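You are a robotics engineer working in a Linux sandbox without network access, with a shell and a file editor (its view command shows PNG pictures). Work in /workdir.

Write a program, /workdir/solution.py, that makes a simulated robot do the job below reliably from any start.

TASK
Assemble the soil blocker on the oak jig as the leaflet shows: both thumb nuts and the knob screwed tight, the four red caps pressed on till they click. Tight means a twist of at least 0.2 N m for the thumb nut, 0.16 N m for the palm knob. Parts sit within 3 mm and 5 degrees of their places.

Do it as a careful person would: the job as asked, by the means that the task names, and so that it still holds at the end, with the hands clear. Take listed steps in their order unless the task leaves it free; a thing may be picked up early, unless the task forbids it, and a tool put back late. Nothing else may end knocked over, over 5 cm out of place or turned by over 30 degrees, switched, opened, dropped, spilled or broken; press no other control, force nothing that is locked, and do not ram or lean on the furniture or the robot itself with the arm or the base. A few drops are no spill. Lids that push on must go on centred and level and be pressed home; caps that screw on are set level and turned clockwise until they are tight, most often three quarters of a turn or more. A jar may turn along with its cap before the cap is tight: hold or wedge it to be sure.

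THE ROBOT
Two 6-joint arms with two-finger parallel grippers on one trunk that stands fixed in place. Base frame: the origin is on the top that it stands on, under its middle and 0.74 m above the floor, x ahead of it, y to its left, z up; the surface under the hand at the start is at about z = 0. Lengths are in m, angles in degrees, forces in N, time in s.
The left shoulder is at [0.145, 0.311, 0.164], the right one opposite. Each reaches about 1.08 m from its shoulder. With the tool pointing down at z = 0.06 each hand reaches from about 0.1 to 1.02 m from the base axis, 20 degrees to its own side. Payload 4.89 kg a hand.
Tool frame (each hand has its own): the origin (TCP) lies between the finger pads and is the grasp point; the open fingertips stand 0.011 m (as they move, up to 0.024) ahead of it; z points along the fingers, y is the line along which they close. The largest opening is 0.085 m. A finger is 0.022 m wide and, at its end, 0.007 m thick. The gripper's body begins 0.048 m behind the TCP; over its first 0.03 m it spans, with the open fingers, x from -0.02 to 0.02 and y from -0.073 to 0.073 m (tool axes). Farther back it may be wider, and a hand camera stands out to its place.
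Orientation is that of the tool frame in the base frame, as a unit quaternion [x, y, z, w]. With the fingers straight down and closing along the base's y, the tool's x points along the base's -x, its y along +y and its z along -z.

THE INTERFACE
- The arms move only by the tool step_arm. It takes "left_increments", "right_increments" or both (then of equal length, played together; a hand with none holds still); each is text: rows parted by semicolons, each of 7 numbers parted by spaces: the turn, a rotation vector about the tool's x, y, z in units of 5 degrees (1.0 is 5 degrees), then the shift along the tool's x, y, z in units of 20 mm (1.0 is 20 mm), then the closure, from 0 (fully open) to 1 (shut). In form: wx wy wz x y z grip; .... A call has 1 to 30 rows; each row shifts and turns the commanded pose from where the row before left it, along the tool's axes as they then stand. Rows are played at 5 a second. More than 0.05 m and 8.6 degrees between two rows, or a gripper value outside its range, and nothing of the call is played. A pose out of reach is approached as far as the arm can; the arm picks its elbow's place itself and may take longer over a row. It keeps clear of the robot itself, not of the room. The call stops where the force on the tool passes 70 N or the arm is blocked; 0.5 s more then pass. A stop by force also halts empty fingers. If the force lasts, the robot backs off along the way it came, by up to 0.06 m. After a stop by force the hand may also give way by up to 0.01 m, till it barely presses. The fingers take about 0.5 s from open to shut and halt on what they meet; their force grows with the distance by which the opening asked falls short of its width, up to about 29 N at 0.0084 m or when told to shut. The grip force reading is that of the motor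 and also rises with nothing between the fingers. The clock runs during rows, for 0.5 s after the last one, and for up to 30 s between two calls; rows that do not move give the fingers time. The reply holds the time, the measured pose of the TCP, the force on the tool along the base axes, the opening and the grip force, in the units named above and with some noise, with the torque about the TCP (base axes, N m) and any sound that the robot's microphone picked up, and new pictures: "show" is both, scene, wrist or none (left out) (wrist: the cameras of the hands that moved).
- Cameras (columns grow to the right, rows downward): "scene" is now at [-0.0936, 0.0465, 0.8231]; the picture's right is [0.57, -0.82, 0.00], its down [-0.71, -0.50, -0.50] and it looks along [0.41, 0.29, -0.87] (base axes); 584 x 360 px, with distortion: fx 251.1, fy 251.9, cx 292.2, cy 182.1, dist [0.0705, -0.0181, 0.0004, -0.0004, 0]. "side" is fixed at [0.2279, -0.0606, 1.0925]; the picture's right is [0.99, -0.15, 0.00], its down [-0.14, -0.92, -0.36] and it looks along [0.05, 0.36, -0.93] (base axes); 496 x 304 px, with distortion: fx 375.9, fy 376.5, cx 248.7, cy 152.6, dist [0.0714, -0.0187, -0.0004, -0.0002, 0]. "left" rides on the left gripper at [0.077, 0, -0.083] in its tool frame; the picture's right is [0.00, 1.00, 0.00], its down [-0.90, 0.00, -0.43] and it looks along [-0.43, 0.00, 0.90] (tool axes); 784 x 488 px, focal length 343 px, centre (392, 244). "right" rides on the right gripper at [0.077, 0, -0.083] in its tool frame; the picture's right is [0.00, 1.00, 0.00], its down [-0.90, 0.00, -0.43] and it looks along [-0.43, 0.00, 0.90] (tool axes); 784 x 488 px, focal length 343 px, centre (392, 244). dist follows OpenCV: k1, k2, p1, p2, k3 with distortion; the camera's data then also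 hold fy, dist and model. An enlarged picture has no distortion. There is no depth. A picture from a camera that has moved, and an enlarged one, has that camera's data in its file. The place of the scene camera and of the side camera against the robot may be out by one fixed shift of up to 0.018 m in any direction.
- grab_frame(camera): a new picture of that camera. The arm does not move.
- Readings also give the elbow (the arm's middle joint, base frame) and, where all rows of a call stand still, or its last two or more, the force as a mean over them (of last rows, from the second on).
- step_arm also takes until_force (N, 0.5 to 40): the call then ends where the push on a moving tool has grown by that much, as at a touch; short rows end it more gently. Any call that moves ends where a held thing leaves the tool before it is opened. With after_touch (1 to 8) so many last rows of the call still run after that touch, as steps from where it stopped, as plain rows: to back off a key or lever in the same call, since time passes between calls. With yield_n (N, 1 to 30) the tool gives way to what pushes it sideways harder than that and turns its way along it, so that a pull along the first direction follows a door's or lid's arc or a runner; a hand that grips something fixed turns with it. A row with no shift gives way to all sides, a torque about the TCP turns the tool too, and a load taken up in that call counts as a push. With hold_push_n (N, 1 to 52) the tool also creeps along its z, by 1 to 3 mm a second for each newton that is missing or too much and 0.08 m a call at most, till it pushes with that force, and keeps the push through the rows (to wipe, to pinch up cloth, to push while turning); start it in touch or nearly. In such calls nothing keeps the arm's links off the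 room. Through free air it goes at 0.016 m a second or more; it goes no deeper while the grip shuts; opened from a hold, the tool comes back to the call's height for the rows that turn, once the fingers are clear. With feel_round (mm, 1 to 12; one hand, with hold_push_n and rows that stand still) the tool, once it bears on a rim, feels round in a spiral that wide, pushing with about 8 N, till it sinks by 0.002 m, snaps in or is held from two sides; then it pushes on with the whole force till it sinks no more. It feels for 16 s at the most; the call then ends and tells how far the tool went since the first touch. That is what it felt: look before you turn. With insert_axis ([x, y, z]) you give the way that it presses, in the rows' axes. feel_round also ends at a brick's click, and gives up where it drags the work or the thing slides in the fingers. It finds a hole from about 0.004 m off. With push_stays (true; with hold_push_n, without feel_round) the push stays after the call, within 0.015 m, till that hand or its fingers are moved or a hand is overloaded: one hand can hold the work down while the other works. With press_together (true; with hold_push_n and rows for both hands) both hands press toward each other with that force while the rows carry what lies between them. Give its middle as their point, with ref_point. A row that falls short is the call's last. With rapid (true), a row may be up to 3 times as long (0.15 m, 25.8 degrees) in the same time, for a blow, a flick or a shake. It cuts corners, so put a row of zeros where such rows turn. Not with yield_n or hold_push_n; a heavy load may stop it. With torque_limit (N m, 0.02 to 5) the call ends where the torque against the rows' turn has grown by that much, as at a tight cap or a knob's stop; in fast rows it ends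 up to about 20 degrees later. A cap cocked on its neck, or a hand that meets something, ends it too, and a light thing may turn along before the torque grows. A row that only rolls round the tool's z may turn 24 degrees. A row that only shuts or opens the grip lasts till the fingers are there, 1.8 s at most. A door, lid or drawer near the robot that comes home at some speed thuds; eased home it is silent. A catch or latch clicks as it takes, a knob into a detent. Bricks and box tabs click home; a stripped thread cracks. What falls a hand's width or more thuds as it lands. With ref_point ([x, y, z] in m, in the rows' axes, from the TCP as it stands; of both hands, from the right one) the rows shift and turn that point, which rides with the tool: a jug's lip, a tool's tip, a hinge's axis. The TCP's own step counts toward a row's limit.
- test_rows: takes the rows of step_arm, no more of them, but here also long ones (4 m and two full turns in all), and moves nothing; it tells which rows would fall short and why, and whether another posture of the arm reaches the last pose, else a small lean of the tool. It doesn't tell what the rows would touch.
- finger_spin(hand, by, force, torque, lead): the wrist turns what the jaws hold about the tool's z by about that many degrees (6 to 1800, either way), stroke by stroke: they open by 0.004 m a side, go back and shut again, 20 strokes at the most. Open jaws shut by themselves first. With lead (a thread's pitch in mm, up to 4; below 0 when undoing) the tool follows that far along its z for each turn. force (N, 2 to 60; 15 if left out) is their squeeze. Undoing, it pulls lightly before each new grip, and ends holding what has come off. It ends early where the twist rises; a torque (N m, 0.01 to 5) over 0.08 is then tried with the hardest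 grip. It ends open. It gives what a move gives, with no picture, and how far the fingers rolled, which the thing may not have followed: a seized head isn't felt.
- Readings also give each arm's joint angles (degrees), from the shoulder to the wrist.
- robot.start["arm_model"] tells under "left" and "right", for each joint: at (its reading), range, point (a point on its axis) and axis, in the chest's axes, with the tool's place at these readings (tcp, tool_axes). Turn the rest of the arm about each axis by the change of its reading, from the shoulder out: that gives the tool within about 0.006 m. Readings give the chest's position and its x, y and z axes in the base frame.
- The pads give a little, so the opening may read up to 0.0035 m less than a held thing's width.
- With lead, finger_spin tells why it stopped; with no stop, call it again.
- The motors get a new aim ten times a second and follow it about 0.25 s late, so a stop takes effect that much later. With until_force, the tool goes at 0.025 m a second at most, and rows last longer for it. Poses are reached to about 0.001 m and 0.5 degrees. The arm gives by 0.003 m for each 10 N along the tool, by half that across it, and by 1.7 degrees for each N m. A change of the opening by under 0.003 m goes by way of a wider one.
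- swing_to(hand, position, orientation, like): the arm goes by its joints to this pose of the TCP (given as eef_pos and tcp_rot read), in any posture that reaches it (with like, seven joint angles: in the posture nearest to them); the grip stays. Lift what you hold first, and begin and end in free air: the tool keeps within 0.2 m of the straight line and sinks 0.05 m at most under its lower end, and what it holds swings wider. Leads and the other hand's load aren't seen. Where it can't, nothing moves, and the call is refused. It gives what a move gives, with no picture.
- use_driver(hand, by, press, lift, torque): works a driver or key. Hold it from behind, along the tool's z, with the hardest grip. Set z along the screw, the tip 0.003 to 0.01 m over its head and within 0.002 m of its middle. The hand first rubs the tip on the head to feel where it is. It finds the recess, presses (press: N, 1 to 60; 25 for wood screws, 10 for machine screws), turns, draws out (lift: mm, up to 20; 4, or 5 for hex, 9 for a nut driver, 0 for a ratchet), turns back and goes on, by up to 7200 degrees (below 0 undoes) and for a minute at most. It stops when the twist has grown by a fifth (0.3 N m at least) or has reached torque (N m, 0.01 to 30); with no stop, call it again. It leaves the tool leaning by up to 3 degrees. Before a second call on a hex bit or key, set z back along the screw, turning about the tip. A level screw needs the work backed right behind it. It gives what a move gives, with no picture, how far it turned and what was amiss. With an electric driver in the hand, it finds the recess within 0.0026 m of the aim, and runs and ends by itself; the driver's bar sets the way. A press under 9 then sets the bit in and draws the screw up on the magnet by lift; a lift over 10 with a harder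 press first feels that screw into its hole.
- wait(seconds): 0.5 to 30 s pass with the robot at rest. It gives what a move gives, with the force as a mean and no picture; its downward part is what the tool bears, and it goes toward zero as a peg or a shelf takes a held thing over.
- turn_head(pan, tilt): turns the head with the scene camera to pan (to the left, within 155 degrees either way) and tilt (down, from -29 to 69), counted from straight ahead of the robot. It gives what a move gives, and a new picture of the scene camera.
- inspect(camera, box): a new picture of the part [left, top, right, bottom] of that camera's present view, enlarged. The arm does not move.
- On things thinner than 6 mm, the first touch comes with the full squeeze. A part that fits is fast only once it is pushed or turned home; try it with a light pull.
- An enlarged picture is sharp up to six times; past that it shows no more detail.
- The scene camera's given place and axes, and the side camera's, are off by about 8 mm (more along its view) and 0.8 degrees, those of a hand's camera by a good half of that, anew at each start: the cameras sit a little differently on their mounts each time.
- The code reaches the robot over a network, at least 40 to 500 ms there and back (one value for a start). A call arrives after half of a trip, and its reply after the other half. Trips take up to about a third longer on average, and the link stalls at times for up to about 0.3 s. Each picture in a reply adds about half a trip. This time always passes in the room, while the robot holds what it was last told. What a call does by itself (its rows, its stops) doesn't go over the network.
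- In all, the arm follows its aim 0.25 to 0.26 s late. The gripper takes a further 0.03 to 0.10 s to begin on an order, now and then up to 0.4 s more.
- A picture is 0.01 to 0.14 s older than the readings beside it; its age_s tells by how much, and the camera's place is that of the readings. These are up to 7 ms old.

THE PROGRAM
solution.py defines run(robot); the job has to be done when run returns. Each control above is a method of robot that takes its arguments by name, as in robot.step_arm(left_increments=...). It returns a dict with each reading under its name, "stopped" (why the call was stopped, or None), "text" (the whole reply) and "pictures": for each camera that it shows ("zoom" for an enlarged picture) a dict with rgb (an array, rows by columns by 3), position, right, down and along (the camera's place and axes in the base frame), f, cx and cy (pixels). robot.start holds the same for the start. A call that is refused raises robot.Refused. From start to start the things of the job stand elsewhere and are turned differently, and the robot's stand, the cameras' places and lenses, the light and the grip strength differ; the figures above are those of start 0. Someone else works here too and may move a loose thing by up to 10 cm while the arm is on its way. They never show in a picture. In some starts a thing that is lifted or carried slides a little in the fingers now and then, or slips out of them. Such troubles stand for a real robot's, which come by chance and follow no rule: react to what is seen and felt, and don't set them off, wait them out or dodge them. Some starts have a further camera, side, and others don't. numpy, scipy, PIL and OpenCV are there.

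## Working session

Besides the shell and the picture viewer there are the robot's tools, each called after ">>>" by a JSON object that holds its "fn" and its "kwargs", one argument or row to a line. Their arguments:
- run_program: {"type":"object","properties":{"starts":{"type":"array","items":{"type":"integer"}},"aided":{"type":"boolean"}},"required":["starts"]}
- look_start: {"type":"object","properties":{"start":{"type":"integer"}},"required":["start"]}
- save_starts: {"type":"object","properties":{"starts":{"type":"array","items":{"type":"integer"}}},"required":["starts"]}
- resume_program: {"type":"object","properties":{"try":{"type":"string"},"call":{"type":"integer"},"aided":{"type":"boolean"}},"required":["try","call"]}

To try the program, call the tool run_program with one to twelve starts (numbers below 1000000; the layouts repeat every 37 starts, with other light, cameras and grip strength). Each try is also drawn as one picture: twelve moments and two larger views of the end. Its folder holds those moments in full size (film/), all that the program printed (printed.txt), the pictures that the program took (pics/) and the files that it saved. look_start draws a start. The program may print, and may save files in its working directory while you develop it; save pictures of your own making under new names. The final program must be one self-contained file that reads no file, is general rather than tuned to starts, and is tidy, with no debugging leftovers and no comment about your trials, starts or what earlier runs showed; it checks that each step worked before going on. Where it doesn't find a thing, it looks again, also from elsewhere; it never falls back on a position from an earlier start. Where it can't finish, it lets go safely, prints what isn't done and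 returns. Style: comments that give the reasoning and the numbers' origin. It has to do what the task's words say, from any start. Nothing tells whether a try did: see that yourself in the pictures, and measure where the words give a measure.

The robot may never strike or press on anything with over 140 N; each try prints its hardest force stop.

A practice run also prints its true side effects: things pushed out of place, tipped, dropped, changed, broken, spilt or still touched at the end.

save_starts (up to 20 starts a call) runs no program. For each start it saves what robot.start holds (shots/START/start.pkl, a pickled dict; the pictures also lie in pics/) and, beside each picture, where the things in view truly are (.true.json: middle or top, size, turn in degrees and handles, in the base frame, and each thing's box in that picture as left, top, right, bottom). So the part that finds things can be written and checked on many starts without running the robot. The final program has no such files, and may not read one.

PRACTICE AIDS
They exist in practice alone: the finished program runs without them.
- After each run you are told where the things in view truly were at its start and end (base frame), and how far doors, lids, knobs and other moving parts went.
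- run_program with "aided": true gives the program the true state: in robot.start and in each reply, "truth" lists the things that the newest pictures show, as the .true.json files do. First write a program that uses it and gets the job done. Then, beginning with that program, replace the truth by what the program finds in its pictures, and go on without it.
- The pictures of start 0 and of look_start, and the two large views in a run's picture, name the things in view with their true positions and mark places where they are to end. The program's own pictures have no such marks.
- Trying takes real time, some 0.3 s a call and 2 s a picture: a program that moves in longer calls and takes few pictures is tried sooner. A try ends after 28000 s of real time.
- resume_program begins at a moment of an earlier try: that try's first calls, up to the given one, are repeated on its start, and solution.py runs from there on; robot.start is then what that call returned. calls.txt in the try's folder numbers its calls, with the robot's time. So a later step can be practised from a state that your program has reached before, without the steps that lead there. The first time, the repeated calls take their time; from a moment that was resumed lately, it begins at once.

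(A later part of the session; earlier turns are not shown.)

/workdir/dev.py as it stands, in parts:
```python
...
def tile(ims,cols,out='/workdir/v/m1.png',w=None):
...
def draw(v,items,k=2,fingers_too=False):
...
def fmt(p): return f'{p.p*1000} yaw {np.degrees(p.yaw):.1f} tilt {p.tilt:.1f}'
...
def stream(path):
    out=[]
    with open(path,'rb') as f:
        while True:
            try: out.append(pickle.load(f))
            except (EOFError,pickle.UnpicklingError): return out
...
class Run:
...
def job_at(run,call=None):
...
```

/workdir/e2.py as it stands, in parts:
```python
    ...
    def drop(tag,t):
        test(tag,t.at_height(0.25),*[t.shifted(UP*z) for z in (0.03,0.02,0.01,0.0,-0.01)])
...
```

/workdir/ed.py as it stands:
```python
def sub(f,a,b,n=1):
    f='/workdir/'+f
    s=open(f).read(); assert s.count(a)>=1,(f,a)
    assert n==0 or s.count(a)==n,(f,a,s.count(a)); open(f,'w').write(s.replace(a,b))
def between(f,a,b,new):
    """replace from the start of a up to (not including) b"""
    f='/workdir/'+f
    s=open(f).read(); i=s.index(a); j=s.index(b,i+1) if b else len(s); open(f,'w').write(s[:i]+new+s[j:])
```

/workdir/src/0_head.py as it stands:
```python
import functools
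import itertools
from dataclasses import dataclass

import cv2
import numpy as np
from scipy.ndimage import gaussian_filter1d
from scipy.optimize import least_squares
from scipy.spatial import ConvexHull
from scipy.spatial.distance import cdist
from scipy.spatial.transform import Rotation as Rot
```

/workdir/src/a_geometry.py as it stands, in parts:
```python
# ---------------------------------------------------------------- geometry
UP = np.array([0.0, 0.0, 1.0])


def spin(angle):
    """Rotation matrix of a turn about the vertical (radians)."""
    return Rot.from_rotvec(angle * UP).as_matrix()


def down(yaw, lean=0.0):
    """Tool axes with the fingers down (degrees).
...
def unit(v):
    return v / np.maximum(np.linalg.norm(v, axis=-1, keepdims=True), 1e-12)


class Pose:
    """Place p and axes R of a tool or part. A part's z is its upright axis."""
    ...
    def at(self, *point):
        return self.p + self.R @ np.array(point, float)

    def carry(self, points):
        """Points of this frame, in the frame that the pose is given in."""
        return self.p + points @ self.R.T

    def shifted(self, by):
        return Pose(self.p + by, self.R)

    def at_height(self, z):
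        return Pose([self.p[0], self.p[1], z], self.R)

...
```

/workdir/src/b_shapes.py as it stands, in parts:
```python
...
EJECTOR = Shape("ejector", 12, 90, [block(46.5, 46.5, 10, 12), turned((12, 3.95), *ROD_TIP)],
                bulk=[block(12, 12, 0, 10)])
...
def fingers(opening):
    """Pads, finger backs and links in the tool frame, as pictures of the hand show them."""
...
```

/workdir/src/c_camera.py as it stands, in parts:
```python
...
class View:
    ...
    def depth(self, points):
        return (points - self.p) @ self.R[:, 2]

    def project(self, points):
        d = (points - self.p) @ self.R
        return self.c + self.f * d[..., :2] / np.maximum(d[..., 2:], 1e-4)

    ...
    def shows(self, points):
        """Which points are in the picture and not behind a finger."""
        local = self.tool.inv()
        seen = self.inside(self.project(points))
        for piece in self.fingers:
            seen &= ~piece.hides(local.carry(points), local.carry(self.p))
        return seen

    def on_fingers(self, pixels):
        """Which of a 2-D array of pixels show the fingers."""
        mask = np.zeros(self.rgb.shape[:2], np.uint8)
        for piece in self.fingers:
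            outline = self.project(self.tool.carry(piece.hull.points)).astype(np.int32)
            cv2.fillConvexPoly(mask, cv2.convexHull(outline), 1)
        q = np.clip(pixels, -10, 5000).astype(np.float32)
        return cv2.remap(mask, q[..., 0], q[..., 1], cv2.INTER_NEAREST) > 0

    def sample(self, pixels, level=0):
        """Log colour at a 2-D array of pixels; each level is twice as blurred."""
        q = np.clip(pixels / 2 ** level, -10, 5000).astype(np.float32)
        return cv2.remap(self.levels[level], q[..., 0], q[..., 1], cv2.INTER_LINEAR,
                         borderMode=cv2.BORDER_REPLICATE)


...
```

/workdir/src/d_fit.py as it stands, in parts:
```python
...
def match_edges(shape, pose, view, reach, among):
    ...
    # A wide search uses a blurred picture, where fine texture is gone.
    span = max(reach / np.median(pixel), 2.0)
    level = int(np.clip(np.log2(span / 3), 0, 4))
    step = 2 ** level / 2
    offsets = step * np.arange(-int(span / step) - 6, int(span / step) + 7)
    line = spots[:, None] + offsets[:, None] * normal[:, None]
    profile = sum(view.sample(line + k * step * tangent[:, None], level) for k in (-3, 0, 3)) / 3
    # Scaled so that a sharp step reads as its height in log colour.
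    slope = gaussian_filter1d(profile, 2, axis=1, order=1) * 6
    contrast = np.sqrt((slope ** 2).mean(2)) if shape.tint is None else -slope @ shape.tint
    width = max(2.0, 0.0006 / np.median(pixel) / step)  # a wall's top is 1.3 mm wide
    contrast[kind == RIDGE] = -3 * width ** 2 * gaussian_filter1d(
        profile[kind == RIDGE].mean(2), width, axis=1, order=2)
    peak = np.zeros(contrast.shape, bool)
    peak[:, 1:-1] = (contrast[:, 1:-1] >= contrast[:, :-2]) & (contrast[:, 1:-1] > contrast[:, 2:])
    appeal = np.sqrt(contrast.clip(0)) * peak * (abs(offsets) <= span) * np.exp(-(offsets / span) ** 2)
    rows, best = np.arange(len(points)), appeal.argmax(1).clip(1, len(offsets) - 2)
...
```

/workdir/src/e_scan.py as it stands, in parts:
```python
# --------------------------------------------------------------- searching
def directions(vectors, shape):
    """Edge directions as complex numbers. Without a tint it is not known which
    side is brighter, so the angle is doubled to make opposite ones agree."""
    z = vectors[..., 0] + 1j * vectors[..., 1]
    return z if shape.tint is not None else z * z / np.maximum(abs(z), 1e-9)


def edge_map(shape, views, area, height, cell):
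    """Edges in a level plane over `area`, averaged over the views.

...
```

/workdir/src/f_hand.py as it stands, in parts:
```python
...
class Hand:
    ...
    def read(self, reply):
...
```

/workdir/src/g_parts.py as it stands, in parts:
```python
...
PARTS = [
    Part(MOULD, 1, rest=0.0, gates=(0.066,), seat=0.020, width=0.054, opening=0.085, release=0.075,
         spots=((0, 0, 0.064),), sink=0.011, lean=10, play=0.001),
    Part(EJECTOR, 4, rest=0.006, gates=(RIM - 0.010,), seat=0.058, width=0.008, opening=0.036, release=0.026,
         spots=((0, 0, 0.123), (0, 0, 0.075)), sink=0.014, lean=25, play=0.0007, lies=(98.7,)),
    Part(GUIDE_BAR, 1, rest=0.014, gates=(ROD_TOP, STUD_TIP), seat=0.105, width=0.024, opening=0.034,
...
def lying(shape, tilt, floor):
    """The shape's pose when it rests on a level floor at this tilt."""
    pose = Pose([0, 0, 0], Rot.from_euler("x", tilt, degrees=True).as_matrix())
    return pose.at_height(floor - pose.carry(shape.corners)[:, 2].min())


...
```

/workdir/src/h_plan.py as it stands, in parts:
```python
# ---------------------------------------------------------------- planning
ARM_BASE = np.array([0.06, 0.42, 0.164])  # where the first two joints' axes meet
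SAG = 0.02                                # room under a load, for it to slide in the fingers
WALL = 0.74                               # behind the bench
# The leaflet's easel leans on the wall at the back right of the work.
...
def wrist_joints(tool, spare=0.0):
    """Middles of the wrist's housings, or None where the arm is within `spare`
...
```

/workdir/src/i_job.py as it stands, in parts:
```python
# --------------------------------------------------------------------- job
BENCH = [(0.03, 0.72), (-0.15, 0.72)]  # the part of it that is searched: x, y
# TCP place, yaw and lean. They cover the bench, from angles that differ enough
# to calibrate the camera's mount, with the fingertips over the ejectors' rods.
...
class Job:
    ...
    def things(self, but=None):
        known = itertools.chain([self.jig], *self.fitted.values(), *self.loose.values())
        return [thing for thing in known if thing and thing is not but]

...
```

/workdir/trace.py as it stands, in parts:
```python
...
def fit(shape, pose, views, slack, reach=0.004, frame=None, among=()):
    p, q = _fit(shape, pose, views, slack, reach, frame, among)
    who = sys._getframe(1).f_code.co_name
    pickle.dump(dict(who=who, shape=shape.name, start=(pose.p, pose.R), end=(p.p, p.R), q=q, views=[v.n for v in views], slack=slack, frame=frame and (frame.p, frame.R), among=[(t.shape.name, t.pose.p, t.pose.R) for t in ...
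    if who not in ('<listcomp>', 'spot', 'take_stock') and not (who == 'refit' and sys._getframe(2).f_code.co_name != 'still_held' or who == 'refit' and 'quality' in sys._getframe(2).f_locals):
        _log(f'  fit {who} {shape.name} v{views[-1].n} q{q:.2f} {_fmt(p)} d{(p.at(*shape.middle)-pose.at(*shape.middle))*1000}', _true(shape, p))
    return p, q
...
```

View /workdir/v/m1.png

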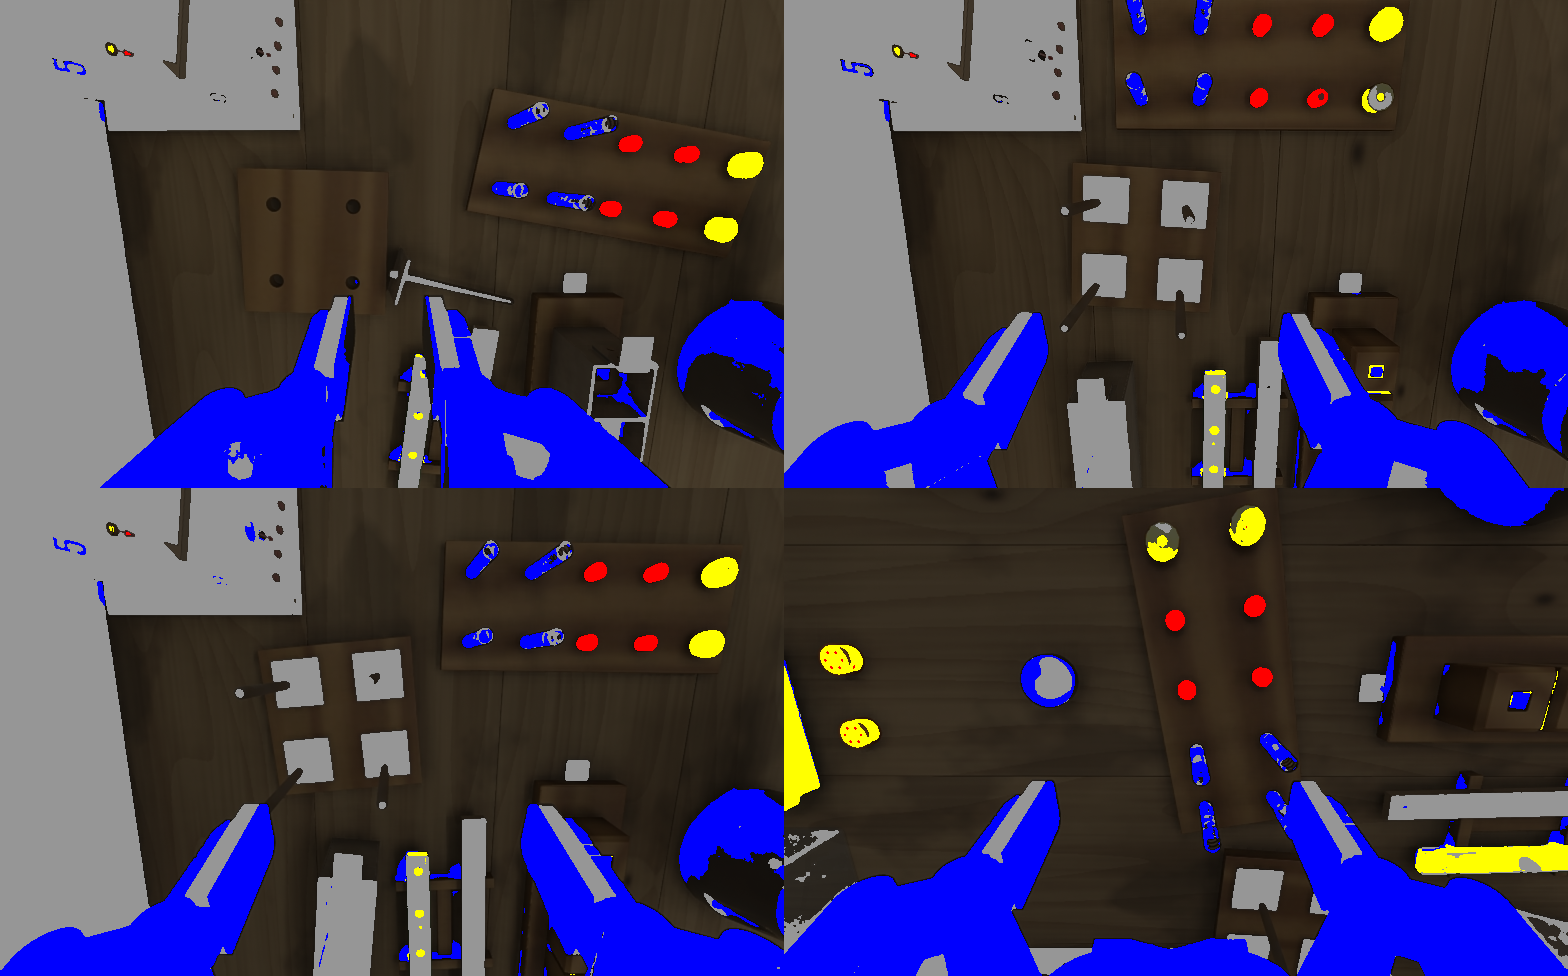

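```bash
cd /workdir && python - <<'E'
from ed import *
between('src/c_camera.py','    def on_fingers(self, pixels):','    def sample(self','''    def covered(self, things=()):
        """A mask of the pixels that show the fingers or one of the things."""
        mask = np.zeros(self.rgb.shape[:2], np.uint8)
        for pose, solids in [(self.tool, self.fingers)] + [(t.pose, t.shape.solids) for t in things]:
            for piece in solids:
                corners = pose.carry(piece.hull.points)
                if pose is self.tool or self.depth(corners).min() > 0.01:
                    cv2.fillConvexPoly(mask, cv2.convexHull(self.project(corners).astype(np.int32)), 1)
        return mask

    def on_fingers(self, pixels):
        """Which of a 2-D array of pixels show the fingers."""
        q = np.clip(pixels, -10, 5000).astype(np.float32)
        return cv2.remap(self.covered(), q[..., 0], q[..., 1], cv2.INTER_NEAREST) > 0

''')
sub('src/0_head.py','from scipy.ndimage import gaussian_filter1d','from scipy import ndimage')
sub('src/d_fit.py','gaussian_filter1d(','ndimage.gaussian_filter1d(',2)
s=open('src/e_scan.py').read()
s=s.replace('''# --------------------------------------------------------------- searching
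''','''# --------------------------------------------------------------- searching
BENCH = np.array([(0.03, 0.72), (-0.15, 0.72)])  # the part of it that is searched: x, y
VOXEL = 0.003
SPACE = (*(np.ptp(BENCH, axis=1) / VOXEL).astype(int), 70)  # voxels, up to the rods' tips
# Weights of the log colour that pass 1 where it is too grey, too dark, too red
# or too yellow for wood. Shadows and grain stay under half of that.
NOT_WOOD = np.array([(-4.5, 0, 4.5), (-1, -0.5, 0.33), (2, -2, 0), (-1.7, 5, -3.3)], np.float32)


''')
s+='''def occupancy(views, things, bench):
    """For each voxel, in what share of the views it is neither wood nor a known thing."""
    hits, looks = np.zeros((2, *SPACE), np.uint8)
    for view in views:
        free = 1 - cv2.dilate(view.covered(things), np.ones((9, 9)))
        colour = cv2.GaussianBlur(view.levels[0], (0, 0), 0.8)
        colour -= np.median(colour[free > 0], axis=0)
        odd = cv2.dilate(((colour @ NOT_WOOD.T).max(-1) > 1).astype(np.uint8), np.ones((3, 3)))
        lens = np.array([[view.f, 0, view.c[0]], [0, view.f, view.c[1]], [0, 0, 1]]) @ view.R.T
        for k in range(SPACE[2]):
            corner = [*BENCH[:, 0], bench + (k + 0.5) * VOXEL] - view.p
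            layer = cv2.warpPerspective(free * (1 + odd), lens @ np.c_[[0, VOXEL, 0], [VOXEL, 0, 0], corner],
                                        SPACE[1::-1], flags=cv2.INTER_NEAREST | cv2.WARP_INVERSE_MAP)
            hits[..., k] += layer == 2
            looks[..., k] += layer > 0
    return hits / (looks + np.float32(1))  # one view alone proves nothing


def lumps(filled, bench):
    """The points of each connected lump of filled voxels."""
    labels, count = ndimage.label(ndimage.binary_dilation(filled, iterations=2))
    cells, labels = np.argwhere(filled), labels[filled]
    return [[*BENCH[:, 0], bench + VOXEL / 2] + VOXEL * cells[labels == k + 1] for k in range(count)]


def main_axis(points):
    """The two ends of the line along which the points spread most."""
    middle = points.mean(0)
    axis = np.linalg.eigh(np.cov(points.T))[1][:, -1]
    along = (points - middle) @ axis
    return middle + np.outer([along.min(), along.max()], axis)


'''
open('src/e_scan.py','w').write(s)
sub('src/i_job.py','BENCH = [(0.03, 0.72), (-0.15, 0.72)]  # the part of it that is searched: x, y\n','')
E
cat > t33.py <<'E'
from dev import *
def test(run,call,ns,drop=None):
    R=Run(run); S=stream(R.dir+'/states.pkl'); j0=job_at(run,S[0]['calls']); j=job_at(run,call)
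    if drop: drop(j)
    t=time.time(); V0=occupancy([R.view(n) for n in range(9)],j0.things(),j.bench); fixed=ndimage.binary_dilation(V0>0.45,iterations=2)
    V=occupancy([R.view(n) for n in ns],j.things(),j.bench); L=lumps((V>0.6)&~fixed,j.bench); print(run,len(L),time.time()-t,fixed[...,:8].any(-1).mean())
    for l in sorted(L,key=lambda l:-len(l))[:5]:
        if len(l)>3: e=main_axis(l); print('  ',len(l),l.mean(0)*1000,e[0]*1000,e[1]*1000,round(np.linalg.norm(e[0]-e[1])*1000))
    return [fixed[...,2].astype(float)*255,V.max(-1)*255,((V>0.6)&~fixed).any(-1)*255.]
if __name__=='__main__':
    for run in ('036_start5','035_start8','035_start0','036_start1'):
        R=Run(run); print(run,[s['calls'] for s in stream(R.dir+'/states.pkl')],[n for n,r in enumerate(R.raw) if r['f']<350 and n>8][:60])
    ims=test('036_start5',251,range(63,71))+test('036_start5',251,range(76,88))+test('036_start5',186,range(46,50),lambda j:0)
    tile([cv2.resize(i.astype(np.uint8),None,fx=1.5,fy=1.5) for i in ims],3)
E
python t33.py
```

```text
036_start5 [19, 44, 78, 123, 145, 171, 186, 251, 336, 363, 390, 417, 444, 471, 498] [9, 10, 11, 12, 13, 14, 15, 16, 20, 21, 22, 23, 24, 28, 29, 30, 46, 47, 48, 49, 50, 51, 52, 53, 54, 55, 56, 57, 63, 64, 65, 66, 67, 68, 69, 70, 76, 77, 78, 79, 80, 81, 82, 83, 84, 85, 86, 87, 89, 90, 91, 92, 93, 94, 95, 96, 98, 99, 100, 101]
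035_start8 [19, 50, 75, 98, 119, 142, 170, 479, 815, 1063, 1091, 1125, 1156, 1188, 1218, 1249, 1290, 1334, 1363, 1400, 1442, 1494, 1554, 1566, 1576, 1586] [9, 10, 11, 12, 36, 37, 41, 42, 43, 44, 84, 85, 113, 114, 115, 116, 124, 125, 126, 127, 137, 138, 139, 140, 141, 142, 143, 144, 145, 146, 147, 148]
035_start0 [19, 41, 66, 89, 116, 133, 181, 208, 235, 262, 289, 316] [9, 10, 11, 32, 33, 34, 35, 39, 40, 41, 42, 43, 44, 45, 46, 48, 49, 50, 51, 52, 53, 54, 55, 57, 58, 59, 60, 61, 62, 63, 64, 66, 67, 68, 69, 70, 71, 72, 73, 75, 76, 77, 78, 79, 80, 81, 82, 84, 85, 86, 87, 88, 89, 90, 91, 93, 94, 95, 96, 97]
036_start1 [19, 47, 68, 90, 113, 138, 177, 615, 910, 939, 971, 1005, 1034, 1065, 1095, 1128, 1198, 1228] [9, 10, 11, 35, 36, 75, 76, 90, 91, 92, 93]
036_start5 39 3.7490522861480713 0.14916428248757718
   6464 [674.9  -84.42  32.53] [ 716.   -140.25   -8.37] [620.53 -10.55  86.65] 187
   926 [424.11 318.13  23.09] [462.32 307.36  30.76] [329.69 344.75   4.12] 140
   336 [105.64 420.96  41.44] [134.08 413.61  89.21] [ 79.24 427.78  -2.89] 108
   214 [649.22 491.9  137.84] [676.53 535.58  99.68] [622.46 449.1  175.23] 127
   94 [243.7  282.13 206.39] [263.46 291.74 210.77] [229.88 275.41 203.33] 38
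036_start5 66 6.495361804962158 0.14916428248757718
   35865 [683.21 540.15 153.55] [670.4  350.36 194.35] [696.07 730.81 112.55] 390
   6534 [674.77 -86.    32.43] [ 714.82 -142.5    -6.98] [621.71 -11.16  84.65] 185
   1180 [669.   517.07 105.07] [715.54 503.34  41.05] [632.32 527.9  155.53] 144
   1080 [545.81 507.48  27.23] [587.07 493.14  29.38] [457.12 538.3   22.62] 138
   614 [246.73 697.94 115.14] [295.57 647.76 166.1 ] [221.38 724.    88.68] 132
036_start5 29 5.953408241271973 0.14916428248757718
   16938 [645.26 311.38  98.48] [569.25 372.41 168.92] [730.61 242.87  19.39] 255
   3076 [507.82 132.55 121.39] [484.28 205.89 186.74] [548.61   5.45   8.15] 276
   2876 [480.34 259.95  27.12] [506.34 251.72  -3.35] [448.2  270.14  64.8 ] 91
   1188 [517.58 219.92 130.15] [534.39 208.66  80.64] [503.94 229.05 170.33] 97
   228 [484.49 291.67 184.32] [483.23 271.91 187.2 ] [486.43 322.18 179.86] 51
```

View /workdir/v/m1.png

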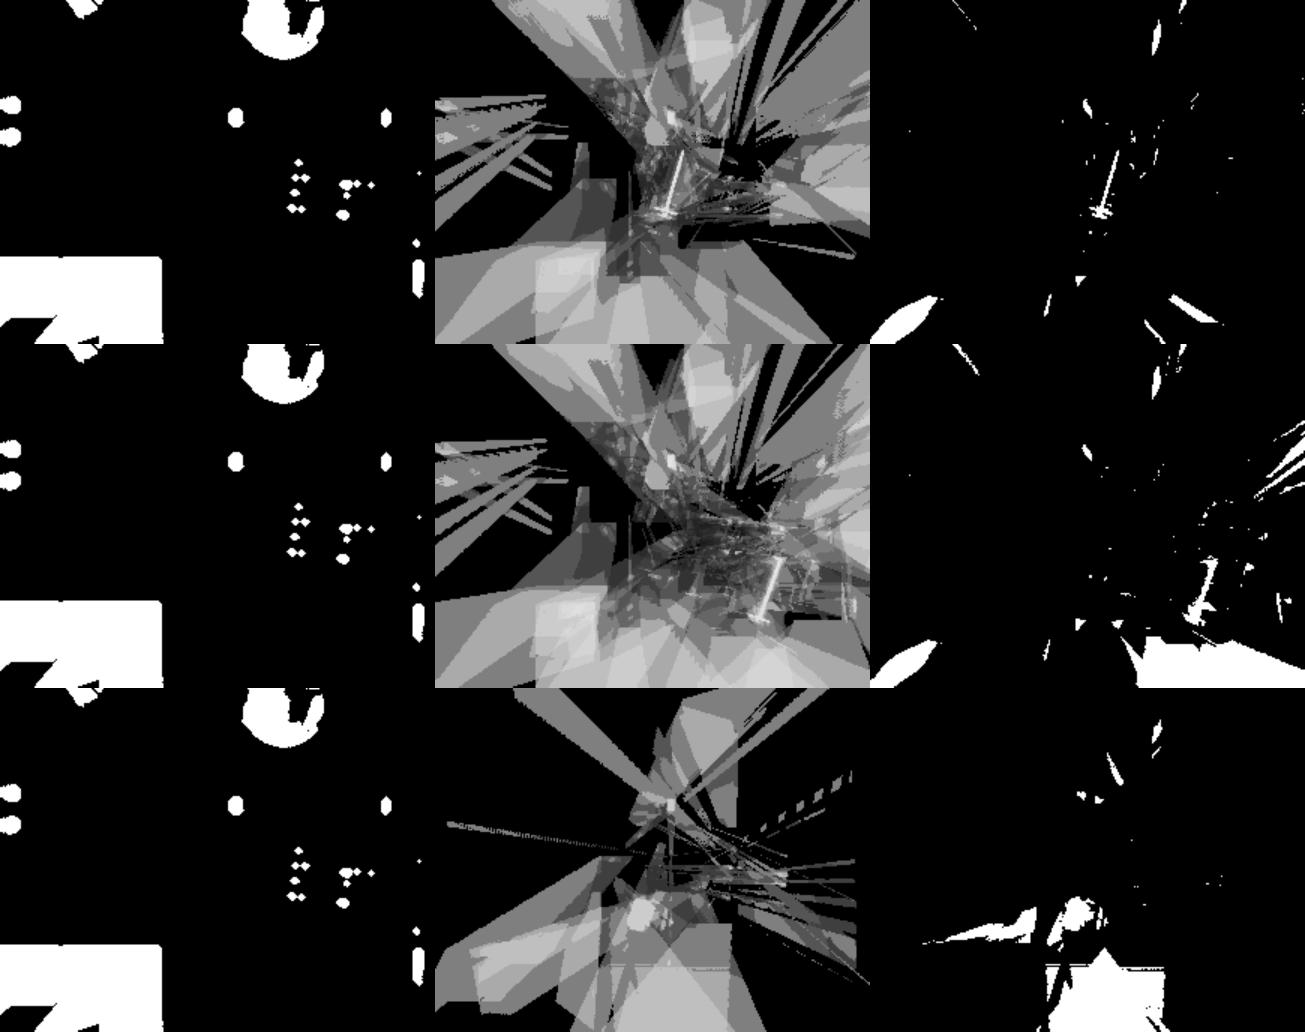

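```bash
cd /workdir && python - <<'E'
from ed import *
between('src/e_scan.py','def occupancy(','def lumps(','''def not_wood(view, among):
    """Which pixels are not of the colour that most of those `among` have."""
    colour = cv2.GaussianBlur(view.levels[0], (0, 0), 0.8)
    colour -= np.median(colour[among > 0], axis=0) if among.any() else 0
    return cv2.dilate(((colour @ NOT_WOOD.T).max(-1) > 1).astype(np.uint8), np.ones((3, 3)))


def layer_to_picture(view, height):
    """The homography from a level layer of voxels to the view's pixels."""
    lens = np.array([[view.f, 0, view.c[0]], [0, view.f, view.c[1]], [0, 0, 1]])
    return lens @ view.R.T @ np.c_[[0, VOXEL, 0], [VOXEL, 0, 0], [*BENCH[:, 0], height] - view.p]


def to_layer(mask, view, height):
    return cv2.warpPerspective(mask, layer_to_picture(view, height), SPACE[1::-1],
                               flags=cv2.INTER_NEAREST | cv2.WARP_INVERSE_MAP)


def plain_bench(views, things, bench):
    """A layer that marks where the views show only wood or the known things."""
    seen, odd = np.zeros((2, *SPACE[:2]), np.uint8)
    for view in views:
        free = 1 - cv2.dilate(view.covered(things), MARGIN)
        seen |= to_layer(1 - view.covered(), view, bench)
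        odd |= to_layer(free * not_wood(view, free), view, bench)
    return seen & (1 - cv2.dilate(cv2.morphologyEx(odd, cv2.MORPH_OPEN, np.ones((3, 3))), np.ones((3, 3))))


def occupancy(views, things, plain, bench):
    """For each voxel, the share of the views that show something unknown there.
    A view counts only where it would otherwise show plain wood."""
    hits, looks = np.zeros((2, *SPACE), np.uint8)
    for view in views:
        free = cv2.warpPerspective(plain, layer_to_picture(view, bench), view.rgb.shape[1::-1])
        free &= 1 - cv2.dilate(view.covered(things), MARGIN)
        state = free * (1 + not_wood(view, free))
        for k in range(SPACE[2]):
            layer = to_layer(state, view, bench + (k + 0.5) * VOXEL)
            hits[..., k] += layer == 2
            looks[..., k] += layer > 0
    return hits / (looks + np.float32(1))  # one view alone proves nothing


''')
sub('src/e_scan.py',"np.float32)\n\n\ndef directions","np.float32)\nMARGIN = np.ones((9, 9))  # pixels round a known thing that may still be part of it\n\n\ndef directions")
E
cat > t33.py <<'E'
from dev import *
def test(run,call,ns,drop=None):
    R=Run(run); S=stream(R.dir+'/states.pkl'); j0=job_at(run,S[0]['calls']); j=job_at(run,call)
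    if drop: drop(j)
    t=time.time(); plain=plain_bench([R.view(n) for n in range(9)],j0.things(),j.bench)
    V=occupancy([R.view(n) for n in ns],j.things(),plain,j.bench); L=lumps(V>0.6,j.bench); print(run,len(L),time.time()-t)
    for l in sorted(L,key=lambda l:-len(l))[:4]:
        if len(l)>3: e=main_axis(l); print('  ',len(l),l.mean(0)*1000,e[0]*1000,e[1]*1000,round(np.linalg.norm(e[0]-e[1])*1000))
    return [plain*255.,V.max(-1)*255,(V>0.6).any(-1)*255.]
if __name__=='__main__':
    ims=test('036_start5',251,range(63,71))+test('036_start5',251,range(76,88))+test('036_start5',186,range(46,50),lambda j:0)
    R=Run('036_start5'); ims+=[cv2.resize(R.view(n).rgb,(290,180),interpolation=cv2.INTER_AREA) for n in (46,47,48)]
    tile([cv2.resize(i.astype(np.uint8),None,fx=1.3,fy=1.3) for i in ims],3)
E
python t33.py
```

```text
036_start5 15 4.557188510894775
   1194 [427.5  317.1   23.16] [464.06 306.71  30.05] [329.64 344.92   4.73] 142
   563 [101.57 436.72  38.64] [192.96 417.32 126.88] [ 57.69 446.04  -3.73] 190
   77 [654.7  -38.03  16.69] [669.75 -56.69 -13.78] [634.94 -13.53  56.67] 90
   17 [417.71 541.94  11.76] [419.96 536.48  19.74] [415.02 548.44   2.26] 22
036_start5 29 5.930536508560181
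   1702 [554.94 504.07  25.98] [589.12 491.09  27.73] [458.16 540.8   21.  ] 140
   858 [102.09 437.24  40.47] [195.29 416.02 131.14] [ 55.77 447.79  -4.59] 197
   67 [655.57 -37.84  16.19] [666.96 -49.16  -6.49] [634.83 -17.22  57.46] 78
   23 [542.87 685.83   5.54] [547.68 690.19   1.55] [535.8  679.4   11.41] 19
036_start5 8 2.720526933670044
   2918 [480.42 260.01  27.09] [506.27 252.05  -3.38] [448.29 269.9   64.97] 91
   47 [501.32 305.74 137.55] [508.58 303.52 122.19] [493.79 308.06 153.48] 35
   25 [420.6  538.32  11.57] [421.5  548.71   2.46] [419.14 521.52  26.31] 36
   13 [577.38 316.85  15.63] [581.64 316.02   8.6 ] [572.51 317.79  23.67] 18
```

View /workdir/v/m1.png

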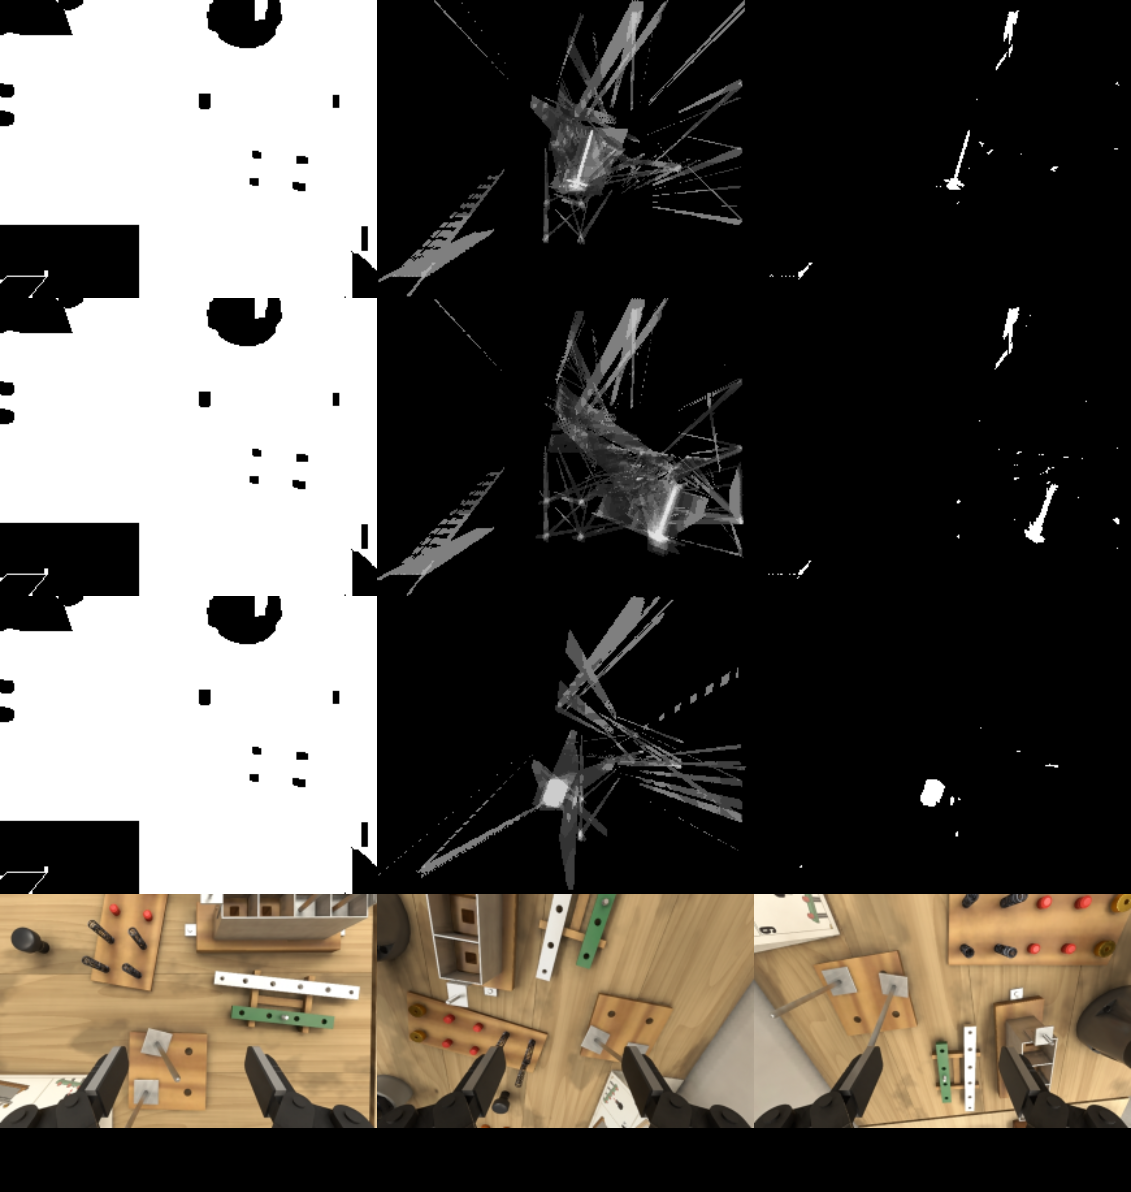

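```bash
cd /workdir && python - <<'E'
from ed import *
# ---- voxel search
between('src/e_scan.py','def occupancy(','def main_axis(','''def lumps(views, things, plain, bench):
    """The points of each lump of voxels where the views agree on something unknown.
    A view counts only where it would otherwise show plain wood."""
    hits, looks = np.zeros((2, *SPACE), np.uint8)
    for view in views:
        free = cv2.warpPerspective(plain, layer_to_picture(view, bench), view.rgb.shape[1::-1])
        free &= 1 - cv2.dilate(view.covered(things), MARGIN)
        state = free * (1 + not_wood(view, free))
        for k in range(SPACE[2]):
            layer = to_layer(state, view, bench + (k + 0.5) * VOXEL)
            hits[..., k] += layer == 2
            looks[..., k] += layer > 0
    filled = (hits >= 2) & (hits >= 4 * (looks - hits))
    labels, count = ndimage.label(ndimage.binary_dilation(filled, iterations=2))
    cells, labels = np.argwhere(filled), labels[filled]
    found = [[*BENCH[:, 0], bench + VOXEL / 2] + VOXEL * cells[labels == k + 1] for k in range(count)]
    return sorted((lump for lump in found if len(lump) >= 30), key=len, reverse=True)  # a cap fills 100


''')
sub('src/e_scan.py','''    return seen & (1 - cv2.dilate(cv2.morphologyEx(odd, cv2.MORPH_OPEN, np.ones((3, 3))), np.ones((3, 3))))
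''','''    odd = cv2.dilate(cv2.morphologyEx(odd, cv2.MORPH_OPEN, np.ones((3, 3))), np.ones((3, 3)))
    row, column = ((ARM_BASE[:2] - BENCH[:, 0]) / VOXEL).astype(int)
    cv2.circle(odd, (int(column), int(row)), int(0.09 / VOXEL), 1, -1)  # the arm's foot mirrors the wood
    return seen & (1 - odd)
''')
sub('src/h_plan.py',"ARM_BASE = np.array([0.06, 0.42, 0.164])  # where the first two joints' axes meet\n","")
sub('src/h_plan.py',"SAG = 0.02                                # room under a load, for it to slide in the fingers\nWALL = 0.74                               # behind the bench","SAG = 0.02   # room under a load, for it to slide in the fingers\nWALL = 0.74  # behind the bench")
sub('src/a_geometry.py',"UP = np.array([0.0, 0.0, 1.0])\n","UP = np.array([0.0, 0.0, 1.0])\nARM_BASE = np.array([0.06, 0.42, 0.164])  # where the left arm's first two axes meet\n")
s=open('src/g_parts.py').read()
s+='''def poses_in(lump, part, bench):
    """Poses in which the part might fill a lump of points."""
    shape, ends = part.shape, main_axis(lump)
    sizes, middle = np.ptp(shape.corners, axis=0), lump.mean(0)
    slender = shape.size > 0.06
    poses = []
    for tilt in (0,) if slender else (0, *part.lies):
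        lie = lying(shape, tilt, 0)
        # Of an upright ejector only the plate shows.
        centre = lie.at(0, 0, 0.011) if shape is EJECTOR else lie.at(*shape.middle)
        period = shape.period if tilt % 180 == 0 else 360
        for yaw in np.radians(np.arange(0, period or 1, 15 if slender else 30)):
            pose = Pose(middle, spin(yaw)) @ lie.shifted(-centre)
            poses.append(pose.at_height(max(pose.p[2], bench + lie.p[2])))
    if slender and np.linalg.norm(ends[1] - ends[0]) > 0.45 * shape.size:
        # Along the lump, from one of its ends, as the other may be hidden.
        rolls = {0: (0,), 90: (0, 45), 180: (0, 90, 180)}[shape.period]
        for (end, other), sign, roll in itertools.product((ends, ends[::-1]), (1, -1), rolls):
            way = unit(other - end)
            along = sign * way
            level = Rot.from_rotvec(np.radians(roll) * along).apply(unit(np.cross(UP, along)))
            axes = np.roll(np.c_[along, level, np.cross(along, level)], sizes.argmax(), axis=1)
            poses.append(Pose(end + way * shape.size / 2 - axes @ shape.middle, axes))
    return poses


'''
open('src/g_parts.py','w').write(s)
E
cat > t33.py <<'E'
from dev import *
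P={p.shape.name:p for p in PARTS}
def test(run,call,ns,name,close,drop=None):
    R=Run(run); S=stream(R.dir+'/states.pkl'); j0=job_at(run,S[0]['calls']); j=job_at(run,call); part=P[name]
    if drop: drop(j)
    t=time.time(); plain=plain_bench([R.view(n) for n in range(9)],j0.things(),j.bench)
    L=lumps([R.view(n) for n in ns],j.things(),plain,j.bench); print(run,len(L),time.time()-t)
    for l in L[:3]:
        e=main_axis(l); print('  ',len(l),l.mean(0)*1000,e[0]*1000,e[1]*1000,round(np.linalg.norm(e[0]-e[1])*1000))
    t=time.time(); V=[R.view(n) for n in close]
    F=[fit(part.shape,g,V,(6,6,6,10,10,10),reach=0.008 if part.shape.size>0.06 else 0.004,among=j.things()) for g in poses_in(L[0],part,j.bench)]
    F.sort(key=lambda f:-np.nan_to_num(f[1])); print('   fits',len(F),time.time()-t)
    for p,q in F[:4]: print('     ',round(q,2),fmt(p),p.at(*part.shape.middle)*1000)
    return draw(V[0],[(part.shape,F[0][0])],k=1)
if __name__=='__main__':
    R=Run('035_start8'); print([(f['who'],f['views'],round(f['q'],2),f['true']) for f in R.fits if f['who']=='examine'][-3:])
    R=Run('035_start0'); print([(f['who'],f['views'],round(f['q'],2),f['true']) for f in R.fits if f['who']=='examine'][:2])
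    ims=[test('036_start5',251,range(63,71),'ejector',(71,72,73)),test('036_start5',251,range(76,80),'ejector',(76,77,78,79)),test('036_start5',186,range(46,50),'ejector',(46,48,49)),
      test('036_start5',44,range(13,17),'mould',(17,18,19)),test('035_start0',133,range(32,36),'ejector',(36,37,38))]
    tile(ims,3,w=520)
    for x in (0.56,0.55,0.54,0.53): print(x,wrist_joints(Pose((x,0.5,0.24),down(0,25)),2) is not None)
E
python t33.py
```

```text
[('examine', [117, 118, 119], np.float64(0.95), ''), ('examine', [128, 129, 130], np.float64(0.91), ''), ('examine', [149, 150, 151], np.float64(0.67), '')]
[('examine', [36, 37, 38], np.float64(0.46), 'true [540. 152.  21.] foot -20 y57.0 t105'), ('examine', [101, 102], np.float64(0.12), 'true [264. 547. 129.] foot 58 y-90.0 t0')]
036_start5 2 4.3967673778533936
   900 [424.55 317.57  22.81] [463.79 306.12  30.41] [329.77 345.22   4.48] 142
   77 [654.7  -38.03  16.69] [669.75 -56.69 -13.78] [634.94 -13.53  56.67] 90
   fits 14 3.3800525665283203
      0.66 [464.12 306.25  26.09] yaw -106.3 tilt 98.6 [397.06 325.8   15.49]
      0.56 [464.54 306.37  26.65] yaw -105.8 tilt 99.8 [397.56 325.35  14.59]
      0.5 [464.96 306.01  26.14] yaw -114.3 tilt 98.6 [397.89 325.55  15.59]
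      0.46 [464.96 305.59  24.82] yaw -113.1 tilt 98.0 [397.86 325.41  15.04]
036_start5 1 1.9953467845916748
   1249 [558.58 499.51  35.36] [591.85 483.36  46.78] [471.51 541.78   5.47] 140
   fits 14 3.010368585586548
      0.34 [592.38 487.26  48.82] yaw -111.1 tilt 107.3 [530.3  513.61  27.76]
      0.33 [592.35 487.33  48.71] yaw -111.0 tilt 107.2 [530.16 513.57  27.83]
      0.32 [592.22 487.8   46.35] yaw -127.7 tilt 105.7 [529.54 514.19  27.21]
      0.32 [592.22 488.05  45.91] yaw -127.3 tilt 105.7 [529.44 514.23  26.82]
036_start5 2 2.0482537746429443
   2918 [480.42 260.01  27.09] [506.27 252.05  -3.38] [448.29 269.9   64.97] 91
   47 [501.32 305.74 137.55] [508.58 303.52 122.19] [493.79 308.06 153.48] 35
   fits 14 3.7249433994293213
      0.38 [482.37 261.13  17.09] yaw -13.6 tilt 3.2 [478.44 260.43  87.63]
      0.37 [482.36 261.26  17.36] yaw 76.4 tilt 3.3 [478.41 260.49  87.89]
      0.37 [482.36 261.24  17.51] yaw 76.2 tilt 3.4 [478.27 260.53  88.04]
      0.31 [480.24 260.17  18.26] yaw -3.9 tilt 1.2 [478.93 259.59  88.89]
036_start5 2 2.031698703765869
   16070 [544.65 508.47  82.4 ] [667.13 500.88  69.7 ] [373.8  519.06 100.12] 295
   1234 [546.5  457.66 182.85] [557.35 441.5  214.06] [533.88 476.46 146.53] 80
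   fits 24 7.950852632522583
      0.27 [538.68 566.94  89.43] yaw -2.3 tilt 93.0 [536.25 514.57  86.65]
      0.27 [520.2  501.8  136.99] yaw -2.6 tilt 169.5 [512.71 507.76  85.37]
      0.27 [520.2  501.8  136.99] yaw 177.4 tilt 169.5 [512.71 507.76  85.37]
      0.26 [511.82 567.25  94.41] yaw -1.6 tilt 93.2 [509.91 514.87  91.46]
035_start0 8 3.2900400161743164
   6041 [652.02 171.23  67.33] [683.22 184.22  -8.42] [604.69 151.52 182.24] 209
   739 [569.44 190.79  57.42] [570.77 199.54   4.69] [566.42 170.82 177.93] 176
   255 [531.68 137.98  16.32] [518.23 112.93   5.38] [545.71 164.09  27.73] 62
   fits 14 2.207092046737671
      0.23 [647.45 169.93  61.53] yaw -65.7 tilt 19.1 [627.64 158.08 128.3 ]
      0.21 [630.93 163.29 113.78] yaw 76.2 tilt 155.2 [657.37 176.62  49.63]
      0.21 [652.83 173.26  61.37] yaw 28.6 tilt 3.9 [653.33 168.47 131.85]
      0.2 [649.62 170.46  62.73] yaw 30.5 tilt 4.9 [653.54 175.08 133.12]
0.56 False
0.55 True
0.54 True
0.53 True
```

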